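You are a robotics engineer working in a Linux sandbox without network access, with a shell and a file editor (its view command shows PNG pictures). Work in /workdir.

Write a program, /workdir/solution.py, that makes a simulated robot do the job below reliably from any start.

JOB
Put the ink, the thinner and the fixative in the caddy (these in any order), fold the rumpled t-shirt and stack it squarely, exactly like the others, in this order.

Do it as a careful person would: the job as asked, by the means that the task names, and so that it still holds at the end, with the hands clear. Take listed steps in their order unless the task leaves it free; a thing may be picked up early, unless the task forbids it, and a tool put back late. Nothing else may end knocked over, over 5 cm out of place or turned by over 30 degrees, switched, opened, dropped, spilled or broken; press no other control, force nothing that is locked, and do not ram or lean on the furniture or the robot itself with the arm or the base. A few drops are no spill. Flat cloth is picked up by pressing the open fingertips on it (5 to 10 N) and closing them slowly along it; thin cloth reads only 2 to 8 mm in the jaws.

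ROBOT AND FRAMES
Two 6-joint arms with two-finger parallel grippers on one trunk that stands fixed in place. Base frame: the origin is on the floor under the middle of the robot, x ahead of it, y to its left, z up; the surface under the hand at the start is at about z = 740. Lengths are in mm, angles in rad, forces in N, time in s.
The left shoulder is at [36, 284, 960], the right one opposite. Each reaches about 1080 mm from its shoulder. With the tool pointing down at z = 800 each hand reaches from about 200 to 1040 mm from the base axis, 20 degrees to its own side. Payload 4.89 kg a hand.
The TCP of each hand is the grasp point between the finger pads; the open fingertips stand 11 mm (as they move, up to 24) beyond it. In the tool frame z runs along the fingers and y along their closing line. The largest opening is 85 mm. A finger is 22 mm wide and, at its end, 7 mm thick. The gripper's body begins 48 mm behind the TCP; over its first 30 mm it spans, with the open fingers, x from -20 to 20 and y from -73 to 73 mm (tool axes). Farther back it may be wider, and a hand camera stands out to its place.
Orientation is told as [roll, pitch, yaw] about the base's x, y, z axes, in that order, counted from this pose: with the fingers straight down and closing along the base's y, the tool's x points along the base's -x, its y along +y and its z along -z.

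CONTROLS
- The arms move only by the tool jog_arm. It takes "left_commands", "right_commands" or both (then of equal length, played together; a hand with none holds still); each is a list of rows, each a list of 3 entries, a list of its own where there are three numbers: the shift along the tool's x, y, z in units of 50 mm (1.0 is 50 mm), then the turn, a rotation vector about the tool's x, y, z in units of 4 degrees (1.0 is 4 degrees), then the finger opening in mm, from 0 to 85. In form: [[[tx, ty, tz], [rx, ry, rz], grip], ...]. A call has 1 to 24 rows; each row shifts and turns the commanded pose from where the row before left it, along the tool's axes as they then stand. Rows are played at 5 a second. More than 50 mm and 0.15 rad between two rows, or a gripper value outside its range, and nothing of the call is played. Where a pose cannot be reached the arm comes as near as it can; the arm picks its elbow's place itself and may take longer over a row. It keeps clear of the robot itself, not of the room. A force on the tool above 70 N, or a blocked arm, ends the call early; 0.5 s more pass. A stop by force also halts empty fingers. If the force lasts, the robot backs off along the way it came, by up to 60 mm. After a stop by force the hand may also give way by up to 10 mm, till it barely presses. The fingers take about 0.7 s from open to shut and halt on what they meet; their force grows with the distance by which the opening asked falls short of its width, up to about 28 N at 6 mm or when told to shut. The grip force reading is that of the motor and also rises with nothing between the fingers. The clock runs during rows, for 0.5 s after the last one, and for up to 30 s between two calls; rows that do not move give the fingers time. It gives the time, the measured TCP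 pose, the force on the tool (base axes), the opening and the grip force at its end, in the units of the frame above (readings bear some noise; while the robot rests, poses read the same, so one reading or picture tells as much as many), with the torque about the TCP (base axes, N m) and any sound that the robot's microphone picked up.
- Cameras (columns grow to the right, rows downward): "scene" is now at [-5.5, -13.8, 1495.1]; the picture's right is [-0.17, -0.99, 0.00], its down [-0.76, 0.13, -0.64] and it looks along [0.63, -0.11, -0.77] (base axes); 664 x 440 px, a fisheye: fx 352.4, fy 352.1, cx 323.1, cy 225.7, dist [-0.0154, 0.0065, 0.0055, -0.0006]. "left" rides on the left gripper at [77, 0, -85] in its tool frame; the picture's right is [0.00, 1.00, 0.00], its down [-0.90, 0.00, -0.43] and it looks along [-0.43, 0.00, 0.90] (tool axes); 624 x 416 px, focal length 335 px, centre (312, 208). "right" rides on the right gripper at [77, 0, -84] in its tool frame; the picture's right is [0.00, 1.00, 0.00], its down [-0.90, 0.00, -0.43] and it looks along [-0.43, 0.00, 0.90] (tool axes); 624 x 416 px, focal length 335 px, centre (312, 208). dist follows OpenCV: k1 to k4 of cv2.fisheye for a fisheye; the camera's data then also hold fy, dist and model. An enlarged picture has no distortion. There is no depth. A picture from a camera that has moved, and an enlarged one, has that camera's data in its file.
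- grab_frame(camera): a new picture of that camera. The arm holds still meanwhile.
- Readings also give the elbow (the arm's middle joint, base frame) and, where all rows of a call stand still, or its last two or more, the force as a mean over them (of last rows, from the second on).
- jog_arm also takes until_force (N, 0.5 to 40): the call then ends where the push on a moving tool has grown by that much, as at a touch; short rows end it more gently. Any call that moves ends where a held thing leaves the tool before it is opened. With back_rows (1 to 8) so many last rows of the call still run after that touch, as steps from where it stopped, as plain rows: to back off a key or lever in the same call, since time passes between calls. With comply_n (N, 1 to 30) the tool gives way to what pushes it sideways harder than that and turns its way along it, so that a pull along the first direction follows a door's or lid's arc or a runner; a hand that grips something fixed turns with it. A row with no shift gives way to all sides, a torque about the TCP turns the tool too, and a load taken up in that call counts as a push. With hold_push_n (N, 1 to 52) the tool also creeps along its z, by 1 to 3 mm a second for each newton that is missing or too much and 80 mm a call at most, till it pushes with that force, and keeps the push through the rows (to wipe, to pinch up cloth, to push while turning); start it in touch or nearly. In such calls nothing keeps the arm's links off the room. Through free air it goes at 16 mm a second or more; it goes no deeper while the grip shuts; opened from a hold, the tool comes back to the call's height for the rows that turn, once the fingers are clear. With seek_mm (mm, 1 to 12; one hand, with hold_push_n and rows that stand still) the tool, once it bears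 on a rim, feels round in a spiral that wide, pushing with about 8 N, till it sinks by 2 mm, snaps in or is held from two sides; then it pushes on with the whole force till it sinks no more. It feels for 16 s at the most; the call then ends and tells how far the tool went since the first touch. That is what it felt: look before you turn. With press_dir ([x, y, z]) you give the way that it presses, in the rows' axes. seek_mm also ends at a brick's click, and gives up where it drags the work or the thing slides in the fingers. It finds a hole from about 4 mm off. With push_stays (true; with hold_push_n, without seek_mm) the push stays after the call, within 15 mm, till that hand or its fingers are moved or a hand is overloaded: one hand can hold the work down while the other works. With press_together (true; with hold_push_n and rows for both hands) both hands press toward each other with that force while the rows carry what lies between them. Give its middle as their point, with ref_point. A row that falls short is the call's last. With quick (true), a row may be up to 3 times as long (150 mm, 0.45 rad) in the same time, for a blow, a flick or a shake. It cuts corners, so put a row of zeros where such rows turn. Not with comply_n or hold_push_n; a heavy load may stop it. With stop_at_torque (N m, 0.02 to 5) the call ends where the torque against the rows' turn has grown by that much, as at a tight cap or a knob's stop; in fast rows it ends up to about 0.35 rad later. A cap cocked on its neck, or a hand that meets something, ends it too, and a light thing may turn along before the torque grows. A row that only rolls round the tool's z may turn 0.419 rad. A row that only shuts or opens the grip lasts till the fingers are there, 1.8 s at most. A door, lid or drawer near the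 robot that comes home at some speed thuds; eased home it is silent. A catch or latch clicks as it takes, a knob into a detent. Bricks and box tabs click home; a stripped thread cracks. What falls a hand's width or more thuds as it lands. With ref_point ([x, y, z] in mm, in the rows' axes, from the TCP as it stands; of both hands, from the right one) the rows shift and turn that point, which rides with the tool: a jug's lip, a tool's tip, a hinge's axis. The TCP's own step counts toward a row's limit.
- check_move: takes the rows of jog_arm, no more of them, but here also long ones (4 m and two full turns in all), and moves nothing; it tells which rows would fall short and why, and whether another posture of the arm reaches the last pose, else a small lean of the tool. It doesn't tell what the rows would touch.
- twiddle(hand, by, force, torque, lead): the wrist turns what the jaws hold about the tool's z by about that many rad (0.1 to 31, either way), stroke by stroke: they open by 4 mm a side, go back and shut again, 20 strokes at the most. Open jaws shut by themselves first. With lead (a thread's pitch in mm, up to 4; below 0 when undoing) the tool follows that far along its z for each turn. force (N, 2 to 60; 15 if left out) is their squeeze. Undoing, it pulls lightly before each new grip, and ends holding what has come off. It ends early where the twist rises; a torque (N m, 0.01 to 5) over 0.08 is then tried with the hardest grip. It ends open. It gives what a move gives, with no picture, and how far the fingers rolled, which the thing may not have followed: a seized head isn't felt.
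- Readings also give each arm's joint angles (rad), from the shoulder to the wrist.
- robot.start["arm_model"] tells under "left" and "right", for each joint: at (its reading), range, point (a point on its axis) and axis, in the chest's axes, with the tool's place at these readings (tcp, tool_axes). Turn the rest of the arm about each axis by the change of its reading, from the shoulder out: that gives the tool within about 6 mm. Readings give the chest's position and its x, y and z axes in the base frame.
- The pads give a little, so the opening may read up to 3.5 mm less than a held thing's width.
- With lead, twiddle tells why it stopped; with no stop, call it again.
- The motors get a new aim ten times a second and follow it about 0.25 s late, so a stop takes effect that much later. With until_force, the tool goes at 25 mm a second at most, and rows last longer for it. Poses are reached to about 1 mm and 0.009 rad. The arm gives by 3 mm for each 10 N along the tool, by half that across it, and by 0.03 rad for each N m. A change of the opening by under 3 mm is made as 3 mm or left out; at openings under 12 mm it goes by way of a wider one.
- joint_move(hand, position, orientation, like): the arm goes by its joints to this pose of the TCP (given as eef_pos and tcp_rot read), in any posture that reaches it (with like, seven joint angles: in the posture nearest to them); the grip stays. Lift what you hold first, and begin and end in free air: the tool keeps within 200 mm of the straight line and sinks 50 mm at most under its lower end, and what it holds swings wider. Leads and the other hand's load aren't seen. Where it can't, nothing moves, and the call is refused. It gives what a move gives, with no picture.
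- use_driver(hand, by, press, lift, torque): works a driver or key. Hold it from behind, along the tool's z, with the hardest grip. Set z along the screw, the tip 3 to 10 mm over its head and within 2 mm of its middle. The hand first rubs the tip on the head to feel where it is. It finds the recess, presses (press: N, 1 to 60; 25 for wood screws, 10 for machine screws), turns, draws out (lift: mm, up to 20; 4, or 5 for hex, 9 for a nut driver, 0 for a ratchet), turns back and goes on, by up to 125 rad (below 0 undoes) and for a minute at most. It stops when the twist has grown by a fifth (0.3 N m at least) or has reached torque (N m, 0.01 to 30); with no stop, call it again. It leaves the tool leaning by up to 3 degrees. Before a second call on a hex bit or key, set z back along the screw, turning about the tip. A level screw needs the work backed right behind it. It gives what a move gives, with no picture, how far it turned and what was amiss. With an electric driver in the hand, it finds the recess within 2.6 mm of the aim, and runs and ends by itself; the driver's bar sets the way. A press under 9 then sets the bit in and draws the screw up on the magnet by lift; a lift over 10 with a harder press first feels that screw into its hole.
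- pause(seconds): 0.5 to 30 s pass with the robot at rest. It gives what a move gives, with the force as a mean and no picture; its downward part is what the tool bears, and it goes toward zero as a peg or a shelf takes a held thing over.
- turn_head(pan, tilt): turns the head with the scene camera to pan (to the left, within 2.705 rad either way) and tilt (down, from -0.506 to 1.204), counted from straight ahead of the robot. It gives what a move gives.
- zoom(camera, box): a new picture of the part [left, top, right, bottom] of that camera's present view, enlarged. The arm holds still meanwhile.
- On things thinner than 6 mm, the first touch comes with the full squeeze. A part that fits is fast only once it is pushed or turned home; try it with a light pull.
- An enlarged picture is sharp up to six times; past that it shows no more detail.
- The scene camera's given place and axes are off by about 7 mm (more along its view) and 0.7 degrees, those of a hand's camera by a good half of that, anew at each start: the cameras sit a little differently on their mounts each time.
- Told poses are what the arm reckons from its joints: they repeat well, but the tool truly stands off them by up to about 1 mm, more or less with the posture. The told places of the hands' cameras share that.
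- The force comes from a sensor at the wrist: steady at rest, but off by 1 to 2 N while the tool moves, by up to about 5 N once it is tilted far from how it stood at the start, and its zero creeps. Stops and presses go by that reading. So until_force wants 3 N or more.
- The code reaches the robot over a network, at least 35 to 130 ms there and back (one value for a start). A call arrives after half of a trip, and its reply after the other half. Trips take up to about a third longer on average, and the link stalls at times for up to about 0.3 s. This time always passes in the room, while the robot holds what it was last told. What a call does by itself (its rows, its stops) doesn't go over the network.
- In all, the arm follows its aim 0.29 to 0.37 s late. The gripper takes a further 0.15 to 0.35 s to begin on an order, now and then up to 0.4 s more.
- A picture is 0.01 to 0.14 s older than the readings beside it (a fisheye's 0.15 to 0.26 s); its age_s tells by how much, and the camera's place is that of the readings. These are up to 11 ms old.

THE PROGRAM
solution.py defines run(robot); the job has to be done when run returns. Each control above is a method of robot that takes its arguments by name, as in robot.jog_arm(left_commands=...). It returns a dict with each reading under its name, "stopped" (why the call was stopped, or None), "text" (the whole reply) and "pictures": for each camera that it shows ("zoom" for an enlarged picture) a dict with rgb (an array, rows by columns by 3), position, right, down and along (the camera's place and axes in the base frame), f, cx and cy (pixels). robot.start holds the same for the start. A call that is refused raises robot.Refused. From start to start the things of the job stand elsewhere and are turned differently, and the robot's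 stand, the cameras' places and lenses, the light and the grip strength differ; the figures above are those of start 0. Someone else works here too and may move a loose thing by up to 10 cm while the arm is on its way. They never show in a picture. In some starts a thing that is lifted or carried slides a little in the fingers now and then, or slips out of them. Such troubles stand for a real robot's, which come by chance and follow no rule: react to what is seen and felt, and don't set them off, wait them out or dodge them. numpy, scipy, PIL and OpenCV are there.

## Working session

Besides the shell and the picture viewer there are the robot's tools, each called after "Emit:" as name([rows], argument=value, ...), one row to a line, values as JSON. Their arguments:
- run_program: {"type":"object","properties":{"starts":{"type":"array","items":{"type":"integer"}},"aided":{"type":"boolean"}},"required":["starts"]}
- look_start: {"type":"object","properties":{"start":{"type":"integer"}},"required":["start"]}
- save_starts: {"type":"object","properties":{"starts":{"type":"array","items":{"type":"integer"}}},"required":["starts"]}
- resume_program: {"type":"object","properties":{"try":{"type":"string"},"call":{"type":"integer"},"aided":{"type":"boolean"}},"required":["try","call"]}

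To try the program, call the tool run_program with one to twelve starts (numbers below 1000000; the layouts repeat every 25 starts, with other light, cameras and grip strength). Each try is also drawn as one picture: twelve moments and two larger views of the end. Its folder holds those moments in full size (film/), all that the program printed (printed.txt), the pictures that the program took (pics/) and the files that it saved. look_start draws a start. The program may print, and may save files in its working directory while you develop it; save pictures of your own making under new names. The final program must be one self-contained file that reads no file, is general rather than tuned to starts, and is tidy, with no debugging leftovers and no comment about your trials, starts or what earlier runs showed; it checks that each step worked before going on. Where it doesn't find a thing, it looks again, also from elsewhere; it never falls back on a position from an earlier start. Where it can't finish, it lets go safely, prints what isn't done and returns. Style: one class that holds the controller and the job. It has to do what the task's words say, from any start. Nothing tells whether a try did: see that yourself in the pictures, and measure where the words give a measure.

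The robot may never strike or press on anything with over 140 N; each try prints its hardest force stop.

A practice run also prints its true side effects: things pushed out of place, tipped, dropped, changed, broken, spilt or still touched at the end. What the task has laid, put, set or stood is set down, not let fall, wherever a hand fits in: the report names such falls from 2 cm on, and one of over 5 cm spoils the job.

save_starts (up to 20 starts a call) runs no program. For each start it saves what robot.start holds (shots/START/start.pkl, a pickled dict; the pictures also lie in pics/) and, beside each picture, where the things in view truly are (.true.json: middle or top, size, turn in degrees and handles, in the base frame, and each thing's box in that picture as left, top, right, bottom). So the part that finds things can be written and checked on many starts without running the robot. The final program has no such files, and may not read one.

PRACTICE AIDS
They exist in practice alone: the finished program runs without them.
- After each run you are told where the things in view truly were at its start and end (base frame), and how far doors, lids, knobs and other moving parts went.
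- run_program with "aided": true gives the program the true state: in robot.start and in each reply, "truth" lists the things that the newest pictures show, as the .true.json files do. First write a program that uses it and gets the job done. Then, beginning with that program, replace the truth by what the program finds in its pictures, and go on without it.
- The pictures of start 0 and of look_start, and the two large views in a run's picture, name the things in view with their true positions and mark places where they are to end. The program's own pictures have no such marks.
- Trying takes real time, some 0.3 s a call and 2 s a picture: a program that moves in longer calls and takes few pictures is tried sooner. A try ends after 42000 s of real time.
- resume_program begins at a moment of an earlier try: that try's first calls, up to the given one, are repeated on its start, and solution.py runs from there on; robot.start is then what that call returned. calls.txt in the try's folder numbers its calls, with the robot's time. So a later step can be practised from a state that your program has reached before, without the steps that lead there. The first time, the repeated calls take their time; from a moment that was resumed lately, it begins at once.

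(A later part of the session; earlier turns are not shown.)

Emit:
run_program(starts=[100,101,105,106,107,110,111,113,118,121,122,123], aided=true)

```text
start 100: the program ran to its end; ended at 324 s after 162 calls; force stops 0; side effects: none; picture: runs/014_start100/film.png
truly, at the start (base frame, mm): ink middle [442.0, 17.0, 777.0], turned -4.0 degrees; paint caddy top [640.0, -65.0, 744.0], turned -90.0 degrees; thinner middle [560.0, -52.0, 777.0], turned 120.0 degrees; fixative middle [455.0, 106.0, 777.0], turned 37.0 degrees; painted t-shirt middle [839.0, -41.0, 772.0], its own corners (two of the hem, then the upper outer ends) [[765.0, -13.0, 741.0], [835.0, -34.0, 741.0], [845.0, -151.0, 741.0], [820.0, 52.0, 741.0]], the middle of its top edge [907.0, -95.0, 745.0], 21% lying open; folded white t-shirt middle [384.0, -141.0, 771.0], turned -88.0 degrees; folded white t-shirt middle [394.0, -137.0, 750.0], turned -91.0 degrees; caddy middle [640.0, -65.0, 757.0], turned -90.0 degrees
truly, at the end (base frame, mm): ink middle [639.0, -61.0, 781.0], turned -4.0 degrees; paint caddy top [640.0, -65.0, 744.0], turned -90.0 degrees; thinner middle [640.0, -114.0, 781.0], turned 120.0 degrees; fixative middle [639.0, -15.0, 781.0], turned 37.0 degrees; painted t-shirt middle [384.0, -144.0, 796.0], its own corners (two of the hem, then the upper outer ends) [[475.0, -115.0, 785.0], [482.0, -191.0, 786.0], [401.0, -112.0, 796.0], [406.0, -165.0, 800.0]], the middle of its top edge [499.0, -140.0, 781.0], 27% lying open
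end 324 4477

start 101: the program ran to its end; ended at 307 s after 160 calls; force stops 0; side effects: none; picture: runs/014_start101/film.png
truly, at the start (base frame, mm): ink middle [388.0, 90.0, 777.0], turned -57.0 degrees; paint caddy top [572.0, -72.0, 744.0], turned -100.0 degrees; thinner middle [455.0, 101.0, 777.0], turned -138.0 degrees; fixative middle [677.0, 97.0, 777.0], turned -46.0 degrees; painted t-shirt middle [788.0, -96.0, 772.0], its own corners (two of the hem, then the upper outer ends) [[709.0, -99.0, 741.0], [782.0, -92.0, 741.0], [836.0, -195.0, 741.0], [735.0, -18.0, 741.0]], the middle of its top edge [871.0, -120.0, 745.0], 21% lying open; caddy middle [572.0, -72.0, 757.0], turned -100.0 degrees; folded white t-shirt middle [350.0, -118.0, 771.0], turned -88.0 degrees; folded white t-shirt middle [360.0, -112.0, 750.0], turned -90.0 degrees
truly, at the end (base frame, mm): ink middle [584.0, -22.0, 781.0], turned -56.0 degrees; paint caddy top [572.0, -72.0, 744.0], turned -100.0 degrees; thinner middle [574.0, -74.0, 781.0], turned -94.0 degrees; fixative middle [568.0, -119.0, 781.0], turned -47.0 degrees; painted t-shirt middle [337.0, -113.0, 797.0], its own corners (two of the hem, then the upper outer ends) [[409.0, -43.0, 785.0], [413.0, -159.0, 806.0], [376.0, -104.0, 803.0], [343.0, -158.0, 796.0]], the middle of its top edge [462.0, -107.0, 783.0], 28% lying open
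end 307 4327

start 105: the program ran to its end; ended at 317 s after 161 calls; force stops 0; side effects: none; picture: runs/014_start105/film.png
truly, at the start (base frame, mm): ink middle [717.0, 174.0, 777.0], turned -96.0 degrees; paint caddy top [518.0, 150.0, 744.0], turned -156.0 degrees; thinner middle [662.0, 119.0, 777.0], turned -97.0 degrees; fixative middle [629.0, -90.0, 777.0], turned 145.0 degrees; painted t-shirt middle [833.0, -3.0, 772.0], its own corners (two of the hem, then the upper outer ends) [[756.0, -20.0, 741.0], [826.0, -1.0, 741.0], [898.0, -93.0, 741.0], [767.0, 64.0, 741.0]], the middle of its top edge [920.0, -12.0, 745.0], 20% lying open; caddy middle [518.0, 150.0, 757.0], turned -156.0 degrees; folded white t-shirt middle [409.0, -93.0, 771.0], turned -92.0 degrees
truly, at the end (base frame, mm): ink middle [516.0, 152.0, 781.0], turned -98.0 degrees; thinner middle [469.0, 129.0, 781.0], turned -98.0 degrees; fixative middle [558.0, 170.0, 781.0], turned 146.0 degrees; painted t-shirt middle [403.0, -97.0, 795.0], its own corners (two of the hem, then the upper outer ends) [[502.0, 4.0, 799.0], [500.0, -154.0, 785.0], [417.0, -55.0, 805.0], [436.0, -46.0, 804.0]], the middle of its top edge [514.0, -140.0, 783.0], 30% lying open
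end 317 4203

start 106: the program ran to its end; ended at 356 s after 173 calls; force stops 0; side effects: none; picture: runs/014_start106/film.png
truly, at the start (base frame, mm): ink middle [744.0, 202.0, 777.0], turned 30.0 degrees; paint caddy top [610.0, -57.0, 744.0], turned -110.0 degrees; thinner middle [440.0, 124.0, 777.0], turned -155.0 degrees; fixative middle [592.0, 133.0, 777.0], turned -118.0 degrees; painted t-shirt middle [788.0, -60.0, 772.0], its own corners (two of the hem, then the upper outer ends) [[710.0, -76.0, 741.0], [780.0, -58.0, 741.0], [851.0, -151.0, 741.0], [722.0, 8.0, 741.0]], the middle of its top edge [874.0, -71.0, 745.0], 21% lying open; caddy middle [610.0, -57.0, 757.0], turned -110.0 degrees; folded white t-shirt middle [353.0, -70.0, 771.0], turned -88.0 degrees; folded white t-shirt middle [363.0, -65.0, 750.0], turned -91.0 degrees
truly, at the end (base frame, mm): ink middle [629.0, -15.0, 781.0], turned 30.0 degrees; paint caddy top [610.0, -57.0, 744.0], turned -110.0 degrees; thinner middle [612.0, -60.0, 781.0], turned -155.0 degrees; fixative middle [595.0, -111.0, 781.0], turned -117.0 degrees; painted t-shirt middle [344.0, -66.0, 796.0], its own corners (two of the hem, then the upper outer ends) [[438.0, -25.0, 787.0], [428.0, -98.0, 795.0], [359.0, -38.0, 804.0], [363.0, -79.0, 790.0]], the middle of its top edge [463.0, -59.0, 783.0], 29% lying open
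end 356 4676

start 107: the program ran to its end; ended at 314 s after 172 calls; force stops 0; side effects: none; picture: runs/014_start107/film.png
truly, at the start (base frame, mm): ink middle [862.0, -173.0, 777.0], turned -167.0 degrees; paint caddy top [802.0, -431.0, 744.0], turned -66.0 degrees; thinner middle [674.0, -201.0, 777.0], turned -98.0 degrees; fixative middle [741.0, -113.0, 777.0], turned 41.0 degrees; painted t-shirt middle [973.0, -375.0, 772.0], its own corners (two of the hem, then the upper outer ends) [[894.0, -372.0, 741.0], [967.0, -370.0, 741.0], [1014.0, -477.0, 741.0], [925.0, -293.0, 741.0]], the middle of its top edge [1054.0, -404.0, 745.0], 20% lying open; folded white t-shirt middle [492.0, -386.0, 771.0], turned -87.0 degrees; folded white t-shirt middle [502.0, -380.0, 750.0], turned -90.0 degrees; caddy middle [802.0, -431.0, 757.0], turned -66.0 degrees
truly, at the end (base frame, mm): ink middle [823.0, -475.0, 781.0], turned -168.0 degrees; paint caddy top [802.0, -431.0, 744.0], turned -66.0 degrees; thinner middle [803.0, -430.0, 781.0], turned -98.0 degrees; fixative middle [782.0, -383.0, 781.0], turned 41.0 degrees; painted t-shirt middle [487.0, -386.0, 797.0], its own corners (two of the hem, then the upper outer ends) [[577.0, -300.0, 783.0], [564.0, -419.0, 785.0], [553.0, -364.0, 800.0], [510.0, -425.0, 804.0]], the middle of its top edge [603.0, -372.0, 783.0], 28% lying open; folded white t-shirt middle [492.0, -386.0, 771.0], turned -87.0 degrees; folded white t-shirt middle [502.0, -380.0, 750.0], turned -90.0 degrees
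end 314 4469

start 110: the program ran to its end; ended at 339 s after 173 calls; force stops 0; side effects: none; picture: runs/014_start110/film.png
truly, at the start (base frame, mm): ink middle [630.0, 13.0, 777.0], turned 30.0 degrees; paint caddy top [700.0, -126.0, 744.0], turned -93.0 degrees; thinner middle [464.0, 138.0, 777.0], turned 39.0 degrees; fixative middle [675.0, 143.0, 777.0], turned 46.0 degrees; painted t-shirt middle [844.0, 2.0, 772.0], its own corners (two of the hem, then the upper outer ends) [[766.0, 15.0, 741.0], [838.0, 8.0, 741.0], [870.0, -105.0, 741.0], [807.0, 90.0, 741.0]], the middle of its top edge [921.0, -38.0, 745.0], 21% lying open; folded white t-shirt middle [401.0, -61.0, 771.0], turned -90.0 degrees; folded white t-shirt middle [411.0, -58.0, 750.0], turned -92.0 degrees; caddy middle [700.0, -126.0, 757.0], turned -93.0 degrees
truly, at the end (base frame, mm): ink middle [697.0, -174.0, 781.0], turned 31.0 degrees; paint caddy top [700.0, -126.0, 744.0], turned -93.0 degrees; thinner middle [702.0, -76.0, 781.0], turned 37.0 degrees; fixative middle [700.0, -122.0, 781.0], turned 39.0 degrees; painted t-shirt middle [398.0, -62.0, 794.0], its own corners (two of the hem, then the upper outer ends) [[470.0, 49.0, 743.0], [490.0, -106.0, 789.0], [433.0, -43.0, 802.0], [420.0, -70.0, 794.0]], the middle of its top edge [515.0, -67.0, 783.0], 30% lying open
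end 338 4386

start 111: the program ran to its end; ended at 334 s after 173 calls; force stops 0; side effects: none; picture: runs/014_start111/film.png
truly, at the start (base frame, mm): ink middle [348.0, 46.0, 777.0], turned -155.0 degrees; paint caddy top [590.0, 128.0, 744.0], turned -38.0 degrees; thinner middle [402.0, 96.0, 777.0], turned 166.0 degrees; fixative middle [436.0, 5.0, 777.0], turned -1.0 degrees; painted t-shirt middle [816.0, -136.0, 772.0], its own corners (two of the hem, then the upper outer ends) [[739.0, -118.0, 741.0], [811.0, -130.0, 741.0], [836.0, -244.0, 741.0], [785.0, -47.0, 741.0]], the middle of its top edge [891.0, -181.0, 745.0], 21% lying open; caddy middle [590.0, 128.0, 757.0], turned -38.0 degrees; folded white t-shirt middle [387.0, -160.0, 771.0], turned -91.0 degrees; folded white t-shirt middle [397.0, -158.0, 750.0], turned -94.0 degrees
truly, at the end (base frame, mm): ink middle [549.0, 162.0, 781.0], turned -155.0 degrees; paint caddy top [590.0, 128.0, 744.0], turned -38.0 degrees; thinner middle [630.0, 98.0, 781.0], turned -139.0 degrees; fixative middle [588.0, 132.0, 781.0], turned 0.0 degrees; painted t-shirt middle [366.0, -163.0, 796.0], its own corners (two of the hem, then the upper outer ends) [[442.0, -126.0, 793.0], [448.0, -204.0, 797.0], [392.0, -208.0, 796.0], [379.0, -164.0, 791.0]], the middle of its top edge [481.0, -161.0, 783.0], 29% lying open; folded white t-shirt middle [387.0, -160.0, 771.0], turned -91.0 degrees
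end 334 4439

start 113: the program ran to its end; ended at 327 s after 158 calls; force stops 0; side effects: none; picture: runs/014_start113/film.png
truly, at the start (base frame, mm): ink middle [548.0, 220.0, 777.0], turned 86.0 degrees; paint caddy top [639.0, -10.0, 744.0], turned 77.0 degrees; thinner middle [637.0, 152.0, 777.0], turned -50.0 degrees; fixative middle [663.0, 297.0, 777.0], turned 149.0 degrees; painted t-shirt middle [897.0, 42.0, 772.0], its own corners (two of the hem, then the upper outer ends) [[819.0, 28.0, 741.0], [890.0, 45.0, 741.0], [958.0, -50.0, 741.0], [833.0, 111.0, 741.0]], the middle of its top edge [983.0, 29.0, 745.0], 20% lying open; caddy middle [639.0, -10.0, 757.0], turned 77.0 degrees; folded white t-shirt middle [407.0, 3.0, 771.0], turned -99.0 degrees; folded white t-shirt middle [417.0, 0.0, 750.0], turned -102.0 degrees
truly, at the end (base frame, mm): ink middle [637.0, -13.0, 781.0], turned 86.0 degrees; paint caddy top [639.0, -10.0, 744.0], turned 77.0 degrees; thinner middle [626.0, -62.0, 781.0], turned -51.0 degrees; fixative middle [648.0, 35.0, 781.0], turned 150.0 degrees; painted t-shirt middle [407.0, 0.0, 798.0], its own corners (two of the hem, then the upper outer ends) [[468.0, 52.0, 786.0], [459.0, -53.0, 793.0], [465.0, 21.0, 798.0], [448.0, -10.0, 794.0]], the middle of its top edge [528.0, -26.0, 772.0], 30% lying open
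end 327 4343

start 118: the program ran to its end; ended at 524 s after 263 calls; force stops 2, the hardest at 70 N; side effects: shirt is still touched; picture: runs/014_start118/film.png
truly, at the start (base frame, mm): ink middle [467.0, 203.0, 777.0], turned -47.0 degrees; paint caddy top [584.0, -51.0, 744.0], turned -86.0 degrees; thinner middle [528.0, 262.0, 777.0], turned 135.0 degrees; fixative middle [686.0, 151.0, 777.0], turned -36.0 degrees; painted t-shirt middle [851.0, 35.0, 772.0], its own corners (two of the hem, then the upper outer ends) [[775.0, 12.0, 741.0], [843.0, 37.0, 741.0], [921.0, -50.0, 741.0], [780.0, 97.0, 741.0]], the middle of its top edge [937.0, 32.0, 745.0], 21% lying open; caddy middle [584.0, -51.0, 757.0], turned -86.0 degrees; folded white t-shirt middle [336.0, 19.0, 771.0], turned -89.0 degrees; folded white t-shirt middle [346.0, 23.0, 750.0], turned -91.0 degrees
truly, at the end (base frame, mm): ink middle [586.0, -59.0, 781.0], turned -16.0 degrees; paint caddy top [584.0, -51.0, 744.0], turned -86.0 degrees; thinner middle [584.0, -9.0, 781.0], turned 136.0 degrees; fixative middle [590.0, -111.0, 781.0], turned -34.0 degrees; painted t-shirt middle [503.0, 26.0, 952.0], its own corners (two of the hem, then the upper outer ends) [[482.0, 102.0, 856.0], [475.0, -35.0, 856.0], [512.0, 30.0, 933.0], [503.0, 11.0, 932.0]], the middle of its top edge [521.0, 14.0, 828.0], 9% lying open; caddy middle [584.0, -51.0, 757.0], turned -86.0 degrees; folded white t-shirt middle [336.0, 19.0, 771.0], turned -89.0 degrees; folded white t-shirt middle [346.0, 23.0, 750.0], turned -91.0 degrees
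cut
end 524 6409

start 121: the program ran to its end; ended at 520 s after 282 calls; force stops 0; side effects: shirt is still touched; picture: runs/014_start121/film.png
truly, at the start (base frame, mm): ink middle [713.0, -131.0, 777.0], turned -23.0 degrees; paint caddy top [666.0, -289.0, 744.0], turned -105.0 degrees; thinner middle [888.0, -80.0, 777.0], turned -55.0 degrees; fixative middle [738.0, 57.0, 777.0], turned 138.0 degrees; painted t-shirt middle [887.0, -342.0, 772.0], its own corners (two of the hem, then the upper outer ends) [[820.0, -301.0, 741.0], [884.0, -335.0, 741.0], [871.0, -451.0, 741.0], [886.0, -248.0, 741.0]], the middle of its top edge [943.0, -408.0, 745.0], 20% lying open; folded white t-shirt middle [486.0, -82.0, 771.0], turned -133.0 degrees; folded white t-shirt middle [497.0, -86.0, 750.0], turned -135.0 degrees; caddy middle [666.0, -289.0, 757.0], turned -105.0 degrees
truly, at the end (base frame, mm): ink middle [656.0, -339.0, 781.0], turned -25.0 degrees; thinner middle [669.0, -289.0, 781.0], turned -54.0 degrees; fixative middle [682.0, -242.0, 781.0], turned 137.0 degrees; painted t-shirt middle [795.0, 78.0, 744.0], its own corners (two of the hem, then the upper outer ends) [[1029.0, 230.0, 745.0], [1001.0, -88.0, 746.0], [657.0, -63.0, 758.0], [716.0, 255.0, 748.0]], the middle of its top edge [596.0, 80.0, 742.0], 93% lying open; caddy middle [666.0, -289.0, 757.0], turned -105.0 degrees
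cut
end 520 5903

start 122: the program ran to its end; ended at 315 s after 158 calls; force stops 0; side effects: none; picture: runs/014_start122/film.png
truly, at the start (base frame, mm): ink middle [670.0, -42.0, 777.0], turned 1.0 degrees; paint caddy top [568.0, -85.0, 744.0], turned -82.0 degrees; thinner middle [395.0, 210.0, 777.0], turned -37.0 degrees; fixative middle [613.0, 183.0, 777.0], turned 42.0 degrees; painted t-shirt middle [773.0, -53.0, 772.0], its own corners (two of the hem, then the upper outer ends) [[695.0, -36.0, 741.0], [767.0, -47.0, 741.0], [794.0, -161.0, 741.0], [740.0, 36.0, 741.0]], the middle of its top edge [847.0, -97.0, 745.0], 21% lying open; caddy middle [568.0, -85.0, 757.0], turned -82.0 degrees; folded white t-shirt middle [353.0, -60.0, 771.0], turned -89.0 degrees; folded white t-shirt middle [363.0, -56.0, 750.0], turned -91.0 degrees
truly, at the end (base frame, mm): ink middle [577.0, -130.0, 781.0], turned 1.0 degrees; paint caddy top [568.0, -85.0, 744.0], turned -82.0 degrees; thinner middle [564.0, -39.0, 781.0], turned -33.0 degrees; fixative middle [571.0, -87.0, 781.0], turned 45.0 degrees; painted t-shirt middle [358.0, -53.0, 792.0], its own corners (two of the hem, then the upper outer ends) [[425.0, 61.0, 747.0], [430.0, -116.0, 786.0], [394.0, -29.0, 797.0], [397.0, -93.0, 796.0]], the middle of its top edge [477.0, -51.0, 761.0], 31% lying open
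end 315 4839

start 123: the program ran to its end; ended at 273 s after 143 calls; force stops 0; side effects: none; picture: runs/014_start123/film.png
truly, at the start (base frame, mm): ink middle [642.0, -89.0, 777.0], turned -151.0 degrees; paint caddy top [615.0, -313.0, 744.0], turned -113.0 degrees; thinner middle [861.0, -222.0, 777.0], turned 132.0 degrees; fixative middle [742.0, -217.0, 777.0], turned 123.0 degrees; painted t-shirt middle [820.0, -411.0, 772.0], its own corners (two of the hem, then the upper outer ends) [[752.0, -370.0, 741.0], [816.0, -404.0, 741.0], [803.0, -521.0, 741.0], [819.0, -317.0, 741.0]], the middle of its top edge [875.0, -478.0, 745.0], 21% lying open; folded white t-shirt middle [419.0, -150.0, 771.0], turned -134.0 degrees; folded white t-shirt middle [429.0, -155.0, 750.0], turned -136.0 degrees; caddy middle [615.0, -313.0, 757.0], turned -113.0 degrees
truly, at the end (base frame, mm): ink middle [617.0, -313.0, 781.0], turned -150.0 degrees; paint caddy top [615.0, -313.0, 744.0], turned -113.0 degrees; thinner middle [637.0, -267.0, 781.0], turned 132.0 degrees; fixative middle [599.0, -358.0, 781.0], turned 122.0 degrees; painted t-shirt middle [741.0, 23.0, 744.0], its own corners (two of the hem, then the upper outer ends) [[967.0, 159.0, 759.0], [949.0, -143.0, 751.0], [608.0, -202.0, 757.0], [656.0, 244.0, 748.0]], the middle of its top edge [544.0, 32.0, 742.0], 96% lying open; caddy middle [615.0, -313.0, 757.0], turned -113.0 degrees; folded white t-shirt middle [419.0, -150.0, 771.0], turned -134.0 degrees
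Not done: the t-shirt is not neatly folded and stacked (it doesn't come out square).
end 273 2794
```

```bash
cd /workdir; cat tools/ends.py; cat tools/stages.py; grep -H "SETBACK\|stack_fault" runs/014_*/log.txt | cut -c1-260
```

```text
"""ends.py PRE OUT starts : final top view of the stack (big)"""
import sys; exec(open('/workdir/tools/vt.py').read())
pre,out=sys.argv[1:3]; ims=[]
for st in sys.argv[3:]:
    run=f'{pre}_start{st}'; L=looks(run,'pile')
    F=sorted(glob.glob(f'/workdir/runs/{run}/pics/*.png')); f=L[-1][1][0]; p=loadpic(f); T=truth(int(st)%25)
    j,_=setup(run); fr=j.pile[0]; s=0.7; a=np.arange(165,-165,-s); b=np.arange(150,-150,-s)
    P=place(fr,a[:,None,None],b[None,:,None]); c,r,_=j.project(p,np.dstack([P,np.full(P.shape[:2],792)]))
    im=u8(cv2.remap(np.float32(p['rgb']),c,r,cv2.INTER_CUBIC)); h=j.pile[1]
    cv2.rectangle(im,(int((150-h[1])/s),int((165-h[0])/s)),(int((150+h[1])/s),int((165+h[0])/s)),(0,255,0),1); cv2.putText(im,st,(3,14),0,.5,(255,255,0)); ims.append(im)
sheet(out,ims,4)
"""stages.py PRE OUT SCALE starts : fold stages in the shirt's frame (from the last flat_frame on)"""
import sys; exec(open('/workdir/tools/vt.py').read())
pre,out,s=sys.argv[1],sys.argv[2],float(sys.argv[3]); rows=[]
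def fine(j,P,fr,a,b,z):
    Q=place(fr,a[:,None,None],b[None,:,None]); Q=np.dstack([Q,np.full(Q.shape[:2],z)]); im=np.zeros(Q.shape,np.float32); best=np.full(Q.shape[:2],1e9)
    for p in P:
        c,r,_=j.project(p,Q); ok=cv2.remap(p['free'],c,r,cv2.INTER_NEAREST)>0; d=np.where(ok,length(Q[...,:2]-p['position'][:2]),1e9); t=d<best; im[t]=cv2.remap(np.float32(p['rgb']),c,r,cv2.INTER_CUBIC)[t]; best=np.minimum(best,d)
    return u8(im*200/np.percentile(im,95))
for st in sys.argv[4:]:
    st,*k=st.split(':'); run=f'{pre}_start{st}'; j,T=setup(run); n=0; fl=[]
    for l in open(f'/workdir/runs/{run}/log.txt'):
        if l[0].isdigit(): n=int(l.split()[0])
        if l.startswith('   flat_frame (('): fl.append((n,[float(x) for x in re.findall(r'-?\d+\.?\d*',l)]))
    n0,_=fl[int(k[0]) if k else -1]; L=[x for x in looks(run) if x[0]>=n0][:5]; row=[]
    for i,(n,F) in enumerate(L):
        P=[getpic(j,f) for f in F]; j.find_cloth(P,746)
        if i==0: fr=j.flat_frame(j.find_hem(None))
        w=250 if i<2 else 140; a=np.arange(470,-25,-s); b=np.arange(w,-w,-s); im=fine(j,P,fr,a,b,746 if i<3 else 756)
        for y,c in ((0,(255,255,0)),(92,(0,255,0)),(-92,(0,255,0))):
            x=int((w-y)/s); im[::4,x]=c
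        for y in (0,223): im[int((470-y)/s),::4]=(0,255,0)
        cv2.putText(im,f'{st}:{n}',(3,12),0,.45,(255,255,0)); row.append(im)
    rows.append(np.hstack(row))
sheet(out,rows,1)
runs/014_start100/log.txt:152 t=308.2 r=4438 stack_fault/survey/travel n24  | l [ 415  471 1050    0   -3  -64] F[-0.2  0.3 -0.6] w34.4 g0 | r [ 417 -200 1051    0    2  100] F[-0.1 -0.3 -0.4] w60.5 g0   
runs/014_start100/log.txt:153 t=309.8 r=4441 stack_fault/survey/travel n4  | l [ 431  560 1081    0    0  -60] F[ 0.1 -0.1 -0.2] w34.4 g0 | r [ 431 -196 1081    0    0  131] F[-0.2 -0.4 -0.3] w60.5 g0   
runs/014_start100/log.txt:154 t=309.8 stack_fault/survey/picture PIC 35 right {'own_corners': [[475, -115, 785], [482, -191, 786], [401, -112, 796], [406, -165, 800]], 'neck': [499, -140, 781], 'top_z': 822, 'lies_open': 0.27, 'centre': [384, -144, 796], 'size
runs/014_start100/log.txt:155 t=311.7 r=4447 stack_fault/survey/travel n4  | l [ 430  560 1080    0    0  -60] F[ 0.1  0.  -0.3] w34.4 g0 | r [ 332  -83 1081    0    0  131] F[-0.4 -0.2 -0.3] w60.5 g0   
runs/014_start100/log.txt:156 t=311.7 stack_fault/survey/picture PIC 36 right 
runs/014_start100/log.txt:   stack_fault 14.605518325274462
runs/014_start101/log.txt:150 t=292.4 r=4286 stack_fault/survey/travel n24  | l [ 408  475 1051    0   -3  -64] F[-0.3 -0.2 -0.3] w34.0 g0 | r [ 387 -171 1051    0    3  105] F[ 0.  -0.6  0. ] w60.0 g0   
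runs/014_start101/log.txt:151 t=293.8 r=4290 stack_fault/survey/travel n4  | l [ 430  559 1081    0    0  -60] F[ 0.3  0.4 -1.2] w34.0 g0 | r [ 404 -164 1081    0    0  136] F[-0.3  0.2  0. ] w60.0 g0   
runs/014_start101/log.txt:152 t=293.8 stack_fault/survey/picture PIC 35 right {'own_corners': [[409, -43, 785], [413, -159, 806], [376, -104, 803], [343, -158, 796]], 'neck': [462, -107, 783], 'top_z': 827, 'lies_open': 0.28, 'centre': [337, -113, 797], 'size'
runs/014_start101/log.txt:153 t=295.4 r=4295 stack_fault/survey/travel n4  | l [ 430  560 1080    0    0  -60] F[ 0.3 -0.2 -0.3] w34.0 g0 | r [ 295  -62 1081    0    0  136] F[-0.1 -0.2  0.4] w60.0 g0   
runs/014_start101/log.txt:154 t=295.4 stack_fault/survey/picture PIC 36 right 
runs/014_start101/log.txt:   stack_fault 13.503916288354485
runs/014_start105/log.txt:152 t=305.3 r=4169 stack_fault/survey/travel n14  | l [ 429  560 1080    0    0  -60] F[ 0.4 -1.3  0.6] w33.5 g0 | r [ 456 -139 1081    0    0  134] F[-0.2 -0.4 -0.6] w60.1 g0   
runs/014_start105/log.txt:153 t=305.3 stack_fault/survey/picture PIC 35 right {'own_corners': [[502, 4, 799], [500, -154, 785], [417, -55, 805], [436, -46, 804]], 'neck': [514, -140, 783], 'top_z': 823, 'lies_open': 0.3, 'centre': [403, -97, 795], 'size': None
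runs/014_start105/log.txt:154 t=306.9 r=4174 stack_fault/survey/travel n4  | l [ 429  559 1080    0    0  -60] F[ 0.  -0.6  0.6] w33.5 g0 | r [ 353  -32 1080    0    0  134] F[-0.3  0.5 -0.7] w60.1 g0   
runs/014_start105/log.txt:155 t=306.9 stack_fault/survey/picture PIC 36 right 
runs/014_start105/log.txt:   stack_fault 22.042357687232187
runs/014_start106/log.txt:163 t=341.0 r=4644 stack_fault/survey/travel n24  | l [ 406  468 1043    0   -3  -65] F[-0.5  0.2 -0.3] w34.0 g0 | r [ 390 -127 1045    0    3  100] F[-0.2  0.3 -0.2] w60.0 g0   
runs/014_start106/log.txt:164 t=342.8 r=4648 stack_fault/survey/travel n5  | l [ 430  560 1080    0    0  -60] F[ 0.  -0.3 -0.5] w34.0 g0 | r [ 410 -117 1082    0    0  140] F[-0.1  0.   0.1] w60.0 g0   
runs/014_start106/log.txt:165 t=342.8 stack_fault/survey/picture PIC 38 right {'own_corners': [[438, -25, 787], [428, -98, 795], [359, -38, 804], [363, -79, 790]], 'neck': [463, -59, 783], 'top_z': 820, 'lies_open': 0.29, 'centre': [344, -66, 796], 'size': Non
runs/014_start106/log.txt:166 t=344.6 r=4652 stack_fault/survey/travel n4  | l [ 431  560 1079    0    0  -60] F[-0.9  0.4  0.1] w34.0 g0 | r [ 294  -21 1082    0    0  140] F[-0.3 -0.3  0.5] w60.0 g0   
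runs/014_start106/log.txt:167 t=344.6 stack_fault/survey/picture PIC 39 right 
runs/014_start106/log.txt:   stack_fault 16.840147699849503
runs/014_start107/log.txt:163 t=302.8 r=4437 stack_fault/survey/travel n20  | l [ 429  560 1082    0    0  -60] F[-1.1 -0.3 -0.4] w34.4 g0 | r [ 494 -459 1080    0    0   94] F[-0.1  0.4 -0.4] w60.4 g0   
runs/014_start107/log.txt:164 t=302.8 stack_fault/survey/picture PIC 38 right {'own_corners': [[577, -300, 783], [564, -419, 785], [553, -364, 800], [510, -425, 804]], 'neck': [603, -372, 783], 'top_z': 818, 'lies_open': 0.28, 'centre': [487, -386, 797], 'size
runs/014_start107/log.txt:165 t=304.4 r=4442 stack_fault/survey/travel n4  | l [ 430  560 1080    0    0  -60] F[-0.2  0.2  0.3] w34.4 g0 | r [ 483 -309 1081    0    0   94] F[ 0.3 -0.3  0. ] w60.4 g0   
runs/014_start107/log.txt:166 t=304.4 stack_fault/survey/picture PIC 39 right 
runs/014_start107/log.txt:   stack_fault 19.59947477376496
runs/014_start110/log.txt:!!! SETBACK the bottle slipped out ['stow_bottles', 'stow', 'set_down']
runs/014_start110/log.txt:164 t=324.0 r=4345 stack_fault/survey/travel n13  | l [ 431  561 1079    0    0  -60] F[ 0.3 -0.3 -0.3] w33.8 g0 | r [ 455 -112 1081    0    0  136] F[ 0.3 -0.1 -0.1] w60.1 g0   
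runs/014_start110/log.txt:165 t=324.0 stack_fault/survey/picture PIC 38 right {'own_corners': [[470, 49, 743], [490, -106, 789], [433, -43, 802], [420, -70, 794]], 'neck': [515, -67, 783], 'top_z': 830, 'lies_open': 0.3, 'centre': [398, -62, 794], 'size': None
runs/014_start110/log.txt:166 t=325.7 r=4349 stack_fault/survey/travel n4  | l [ 430  559 1080    0    0  -60] F[ 0.4 -0.1 -0.2] w33.8 g0 | r [ 344   -8 1081    0    0  136] F[ 0.1 -0.4  0. ] w59.8 g0   
runs/014_start110/log.txt:167 t=325.7 stack_fault/survey/picture PIC 39 right 
runs/014_start110/log.txt:   stack_fault 21.610954749973146
runs/014_start111/log.txt:163 t=320.2 r=4405 stack_fault/survey/travel n24  | l [ 417  469 1052    0   -3  -64] F[0.4 0.8 0. ] w34.0 g0 | r [ 415 -225 1051    0    3   97] F[-0.6 -0.2  0.9] w59.8 g0   
runs/014_start111/log.txt:164 t=321.7 r=4408 stack_fault/survey/travel n4  | l [ 433  559 1082    0    0  -60] F[-0.8  0.5 -0.5] w34.0 g0 | r [ 431 -219 1081    0    0  129] F[-0.7  0.1  0.6] w59.8 g0   
runs/014_start111/log.txt:165 t=321.7 stack_fault/survey/picture PIC 38 right {'own_corners': [[442, -126, 793], [448, -204, 797], [392, -208, 796], [379, -164, 791]], 'neck': [481, -161, 783], 'top_z': 823, 'lies_open': 0.29, 'centre': [366, -163, 796], 'size
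runs/014_start111/log.txt:166 t=323.4 r=4413 stack_fault/survey/travel n4  | l [ 430  560 1079    0    0  -60] F[0.  1.3 0.1] w34.0 g0 | r [ 336 -101 1080    0    0  128] F[-0.1 -0.2  0.5] w59.8 g0   
runs/014_start111/log.txt:167 t=323.4 stack_fault/survey/picture PIC 39 right 
runs/014_start111/log.txt:   stack_fault 11.556158818507512
runs/014_start113/log.txt:149 t=313.1 r=4305 stack_fault/survey/travel n10  | l [ 463   47 1081    0    0 -140] F[ 0.1  0.  -0.4] w60.4 g0 | r [ 429 -449 1081    0    0   60] F[-0.6  0.7  0.2] w34.0 g0   
runs/014_start113/log.txt:150 t=313.1 stack_fault/survey/picture PIC 35 left {'own_corners': [[468, 52, 786], [459, -53, 793], [465, 21, 798], [448, -10, 794]], 'neck': [528, -26, 772], 'top_z': 822, 'lies_open': 0.3, 'centre': [407, 0, 798], 'size': None, 'ya
runs/014_start113/log.txt:151 t=314.7 r=4310 stack_fault/survey/travel n4  | l [ 347  -48 1081    0    0 -140] F[ 0.5 -0.2  0. ] w60.4 g0 | r [ 430 -450 1080    0    0   60] F[-0.4  0.4  0.4] w34.0 g0   
runs/014_start113/log.txt:152 t=314.7 stack_fault/survey/picture PIC 36 left 
runs/014_start113/log.txt:   stack_fault 29.013098922552935
runs/014_start118/log.txt:!!! SETBACK the fingers met something on their way down ['flatten', 'spread', 'grasp', 'grasp', 'pinch']
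runs/014_start118/log.txt:!!! SETBACK the fingers met something on their way down ['flatten', 'spread', 'grasp', 'grasp', 'pinch']
runs/014_start118/log.txt:!!! SETBACK no room for the hands ['flatten', 'spread', 'grasp', 'grasp', 'best_tracks']
runs/014_start118/log.txt:!!! SETBACK no room for the hands ['flatten', 'spread', 'grasp', 'grasp', 'best_tracks']
runs/014_start118/log.txt:!!! SETBACK no room for the hands ['flatten', 'spread', 'grasp', 'grasp', 'best_tracks']
runs/014_start118/log.txt:!!! SETBACK no room for the hands ['flatten', 'spread', 'grasp', 'grasp', 'best_tracks']
runs/014_start121/log.txt:!!! SETBACK a side doesn't stay folded ['fold_and_stack', 'fold_sides', 'fold_side']
runs/014_start121/log.txt:!!! SETBACK a side doesn't stay folded ['fold_and_stack', 'fold_sides', 'fold_side']
runs/014_start122/log.txt:149 t=302.6 r=4810 stack_fault/survey/travel n13  | l [ 430  560 1082    0    0  -60] F[ 0.3 -0.7 -0.2] w33.6 g0 | r [ 414 -104 1081    0    0  141] F[-0.8  0.2  0.2] w60.0 g0   
runs/014_start122/log.txt:150 t=302.6 stack_fault/survey/picture PIC 35 right {'own_corners': [[425, 61, 747], [430, -116, 786], [394, -29, 797], [397, -93, 796]], 'neck': [477, -51, 761], 'top_z': 824, 'lies_open': 0.31, 'centre': [358, -53, 792], 'size': Non
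runs/014_start122/log.txt:151 t=304.5 r=4815 stack_fault/survey/travel n4  | l [ 431  559 1079    0    0  -60] F[ 0.6 -0.1 -0.1] w33.6 g0 | r [ 296   -9 1081    0    0  140] F[-0.1 -0.3  0.1] w60.0 g0   
runs/014_start122/log.txt:152 t=304.5 stack_fault/survey/picture PIC 36 right 
runs/014_start122/log.txt:   stack_fault 35.57534529449283
runs/014_start123/log.txt:!!! SETBACK no room for the hands ['fold_and_stack', 'fold_sides', 'fold_side', 'grasp', 'grasp', 'best_tracks']
runs/014_start123/log.txt:!!! SETBACK no room for the hands ['fold_and_stack', 'fold_sides', 'fold_side', 'grasp', 'grasp', 'best_tracks']
runs/014_start123/log.txt:!!! SETBACK no room for the hands ['fold_and_stack', 'fold_sides', 'fold_side', 'grasp', 'grasp', 'best_tracks']
runs/014_start123/log.txt:!!! SETBACK no room for the hands ['fold_and_stack', 'fold_sides', 'fold_side', 'grasp', 'grasp', 'best_tracks']
```

```bash
cd /workdir && python3 tools/ends.py 014 e 100 101 105 106 107 110 111 113 122 && python3 tools/stages.py 014 s1 1.6 100 101 107 122 && python3 tools/stages.py 014 s2 1.6 105 106 110 111 113
```

```text
(no output)
```

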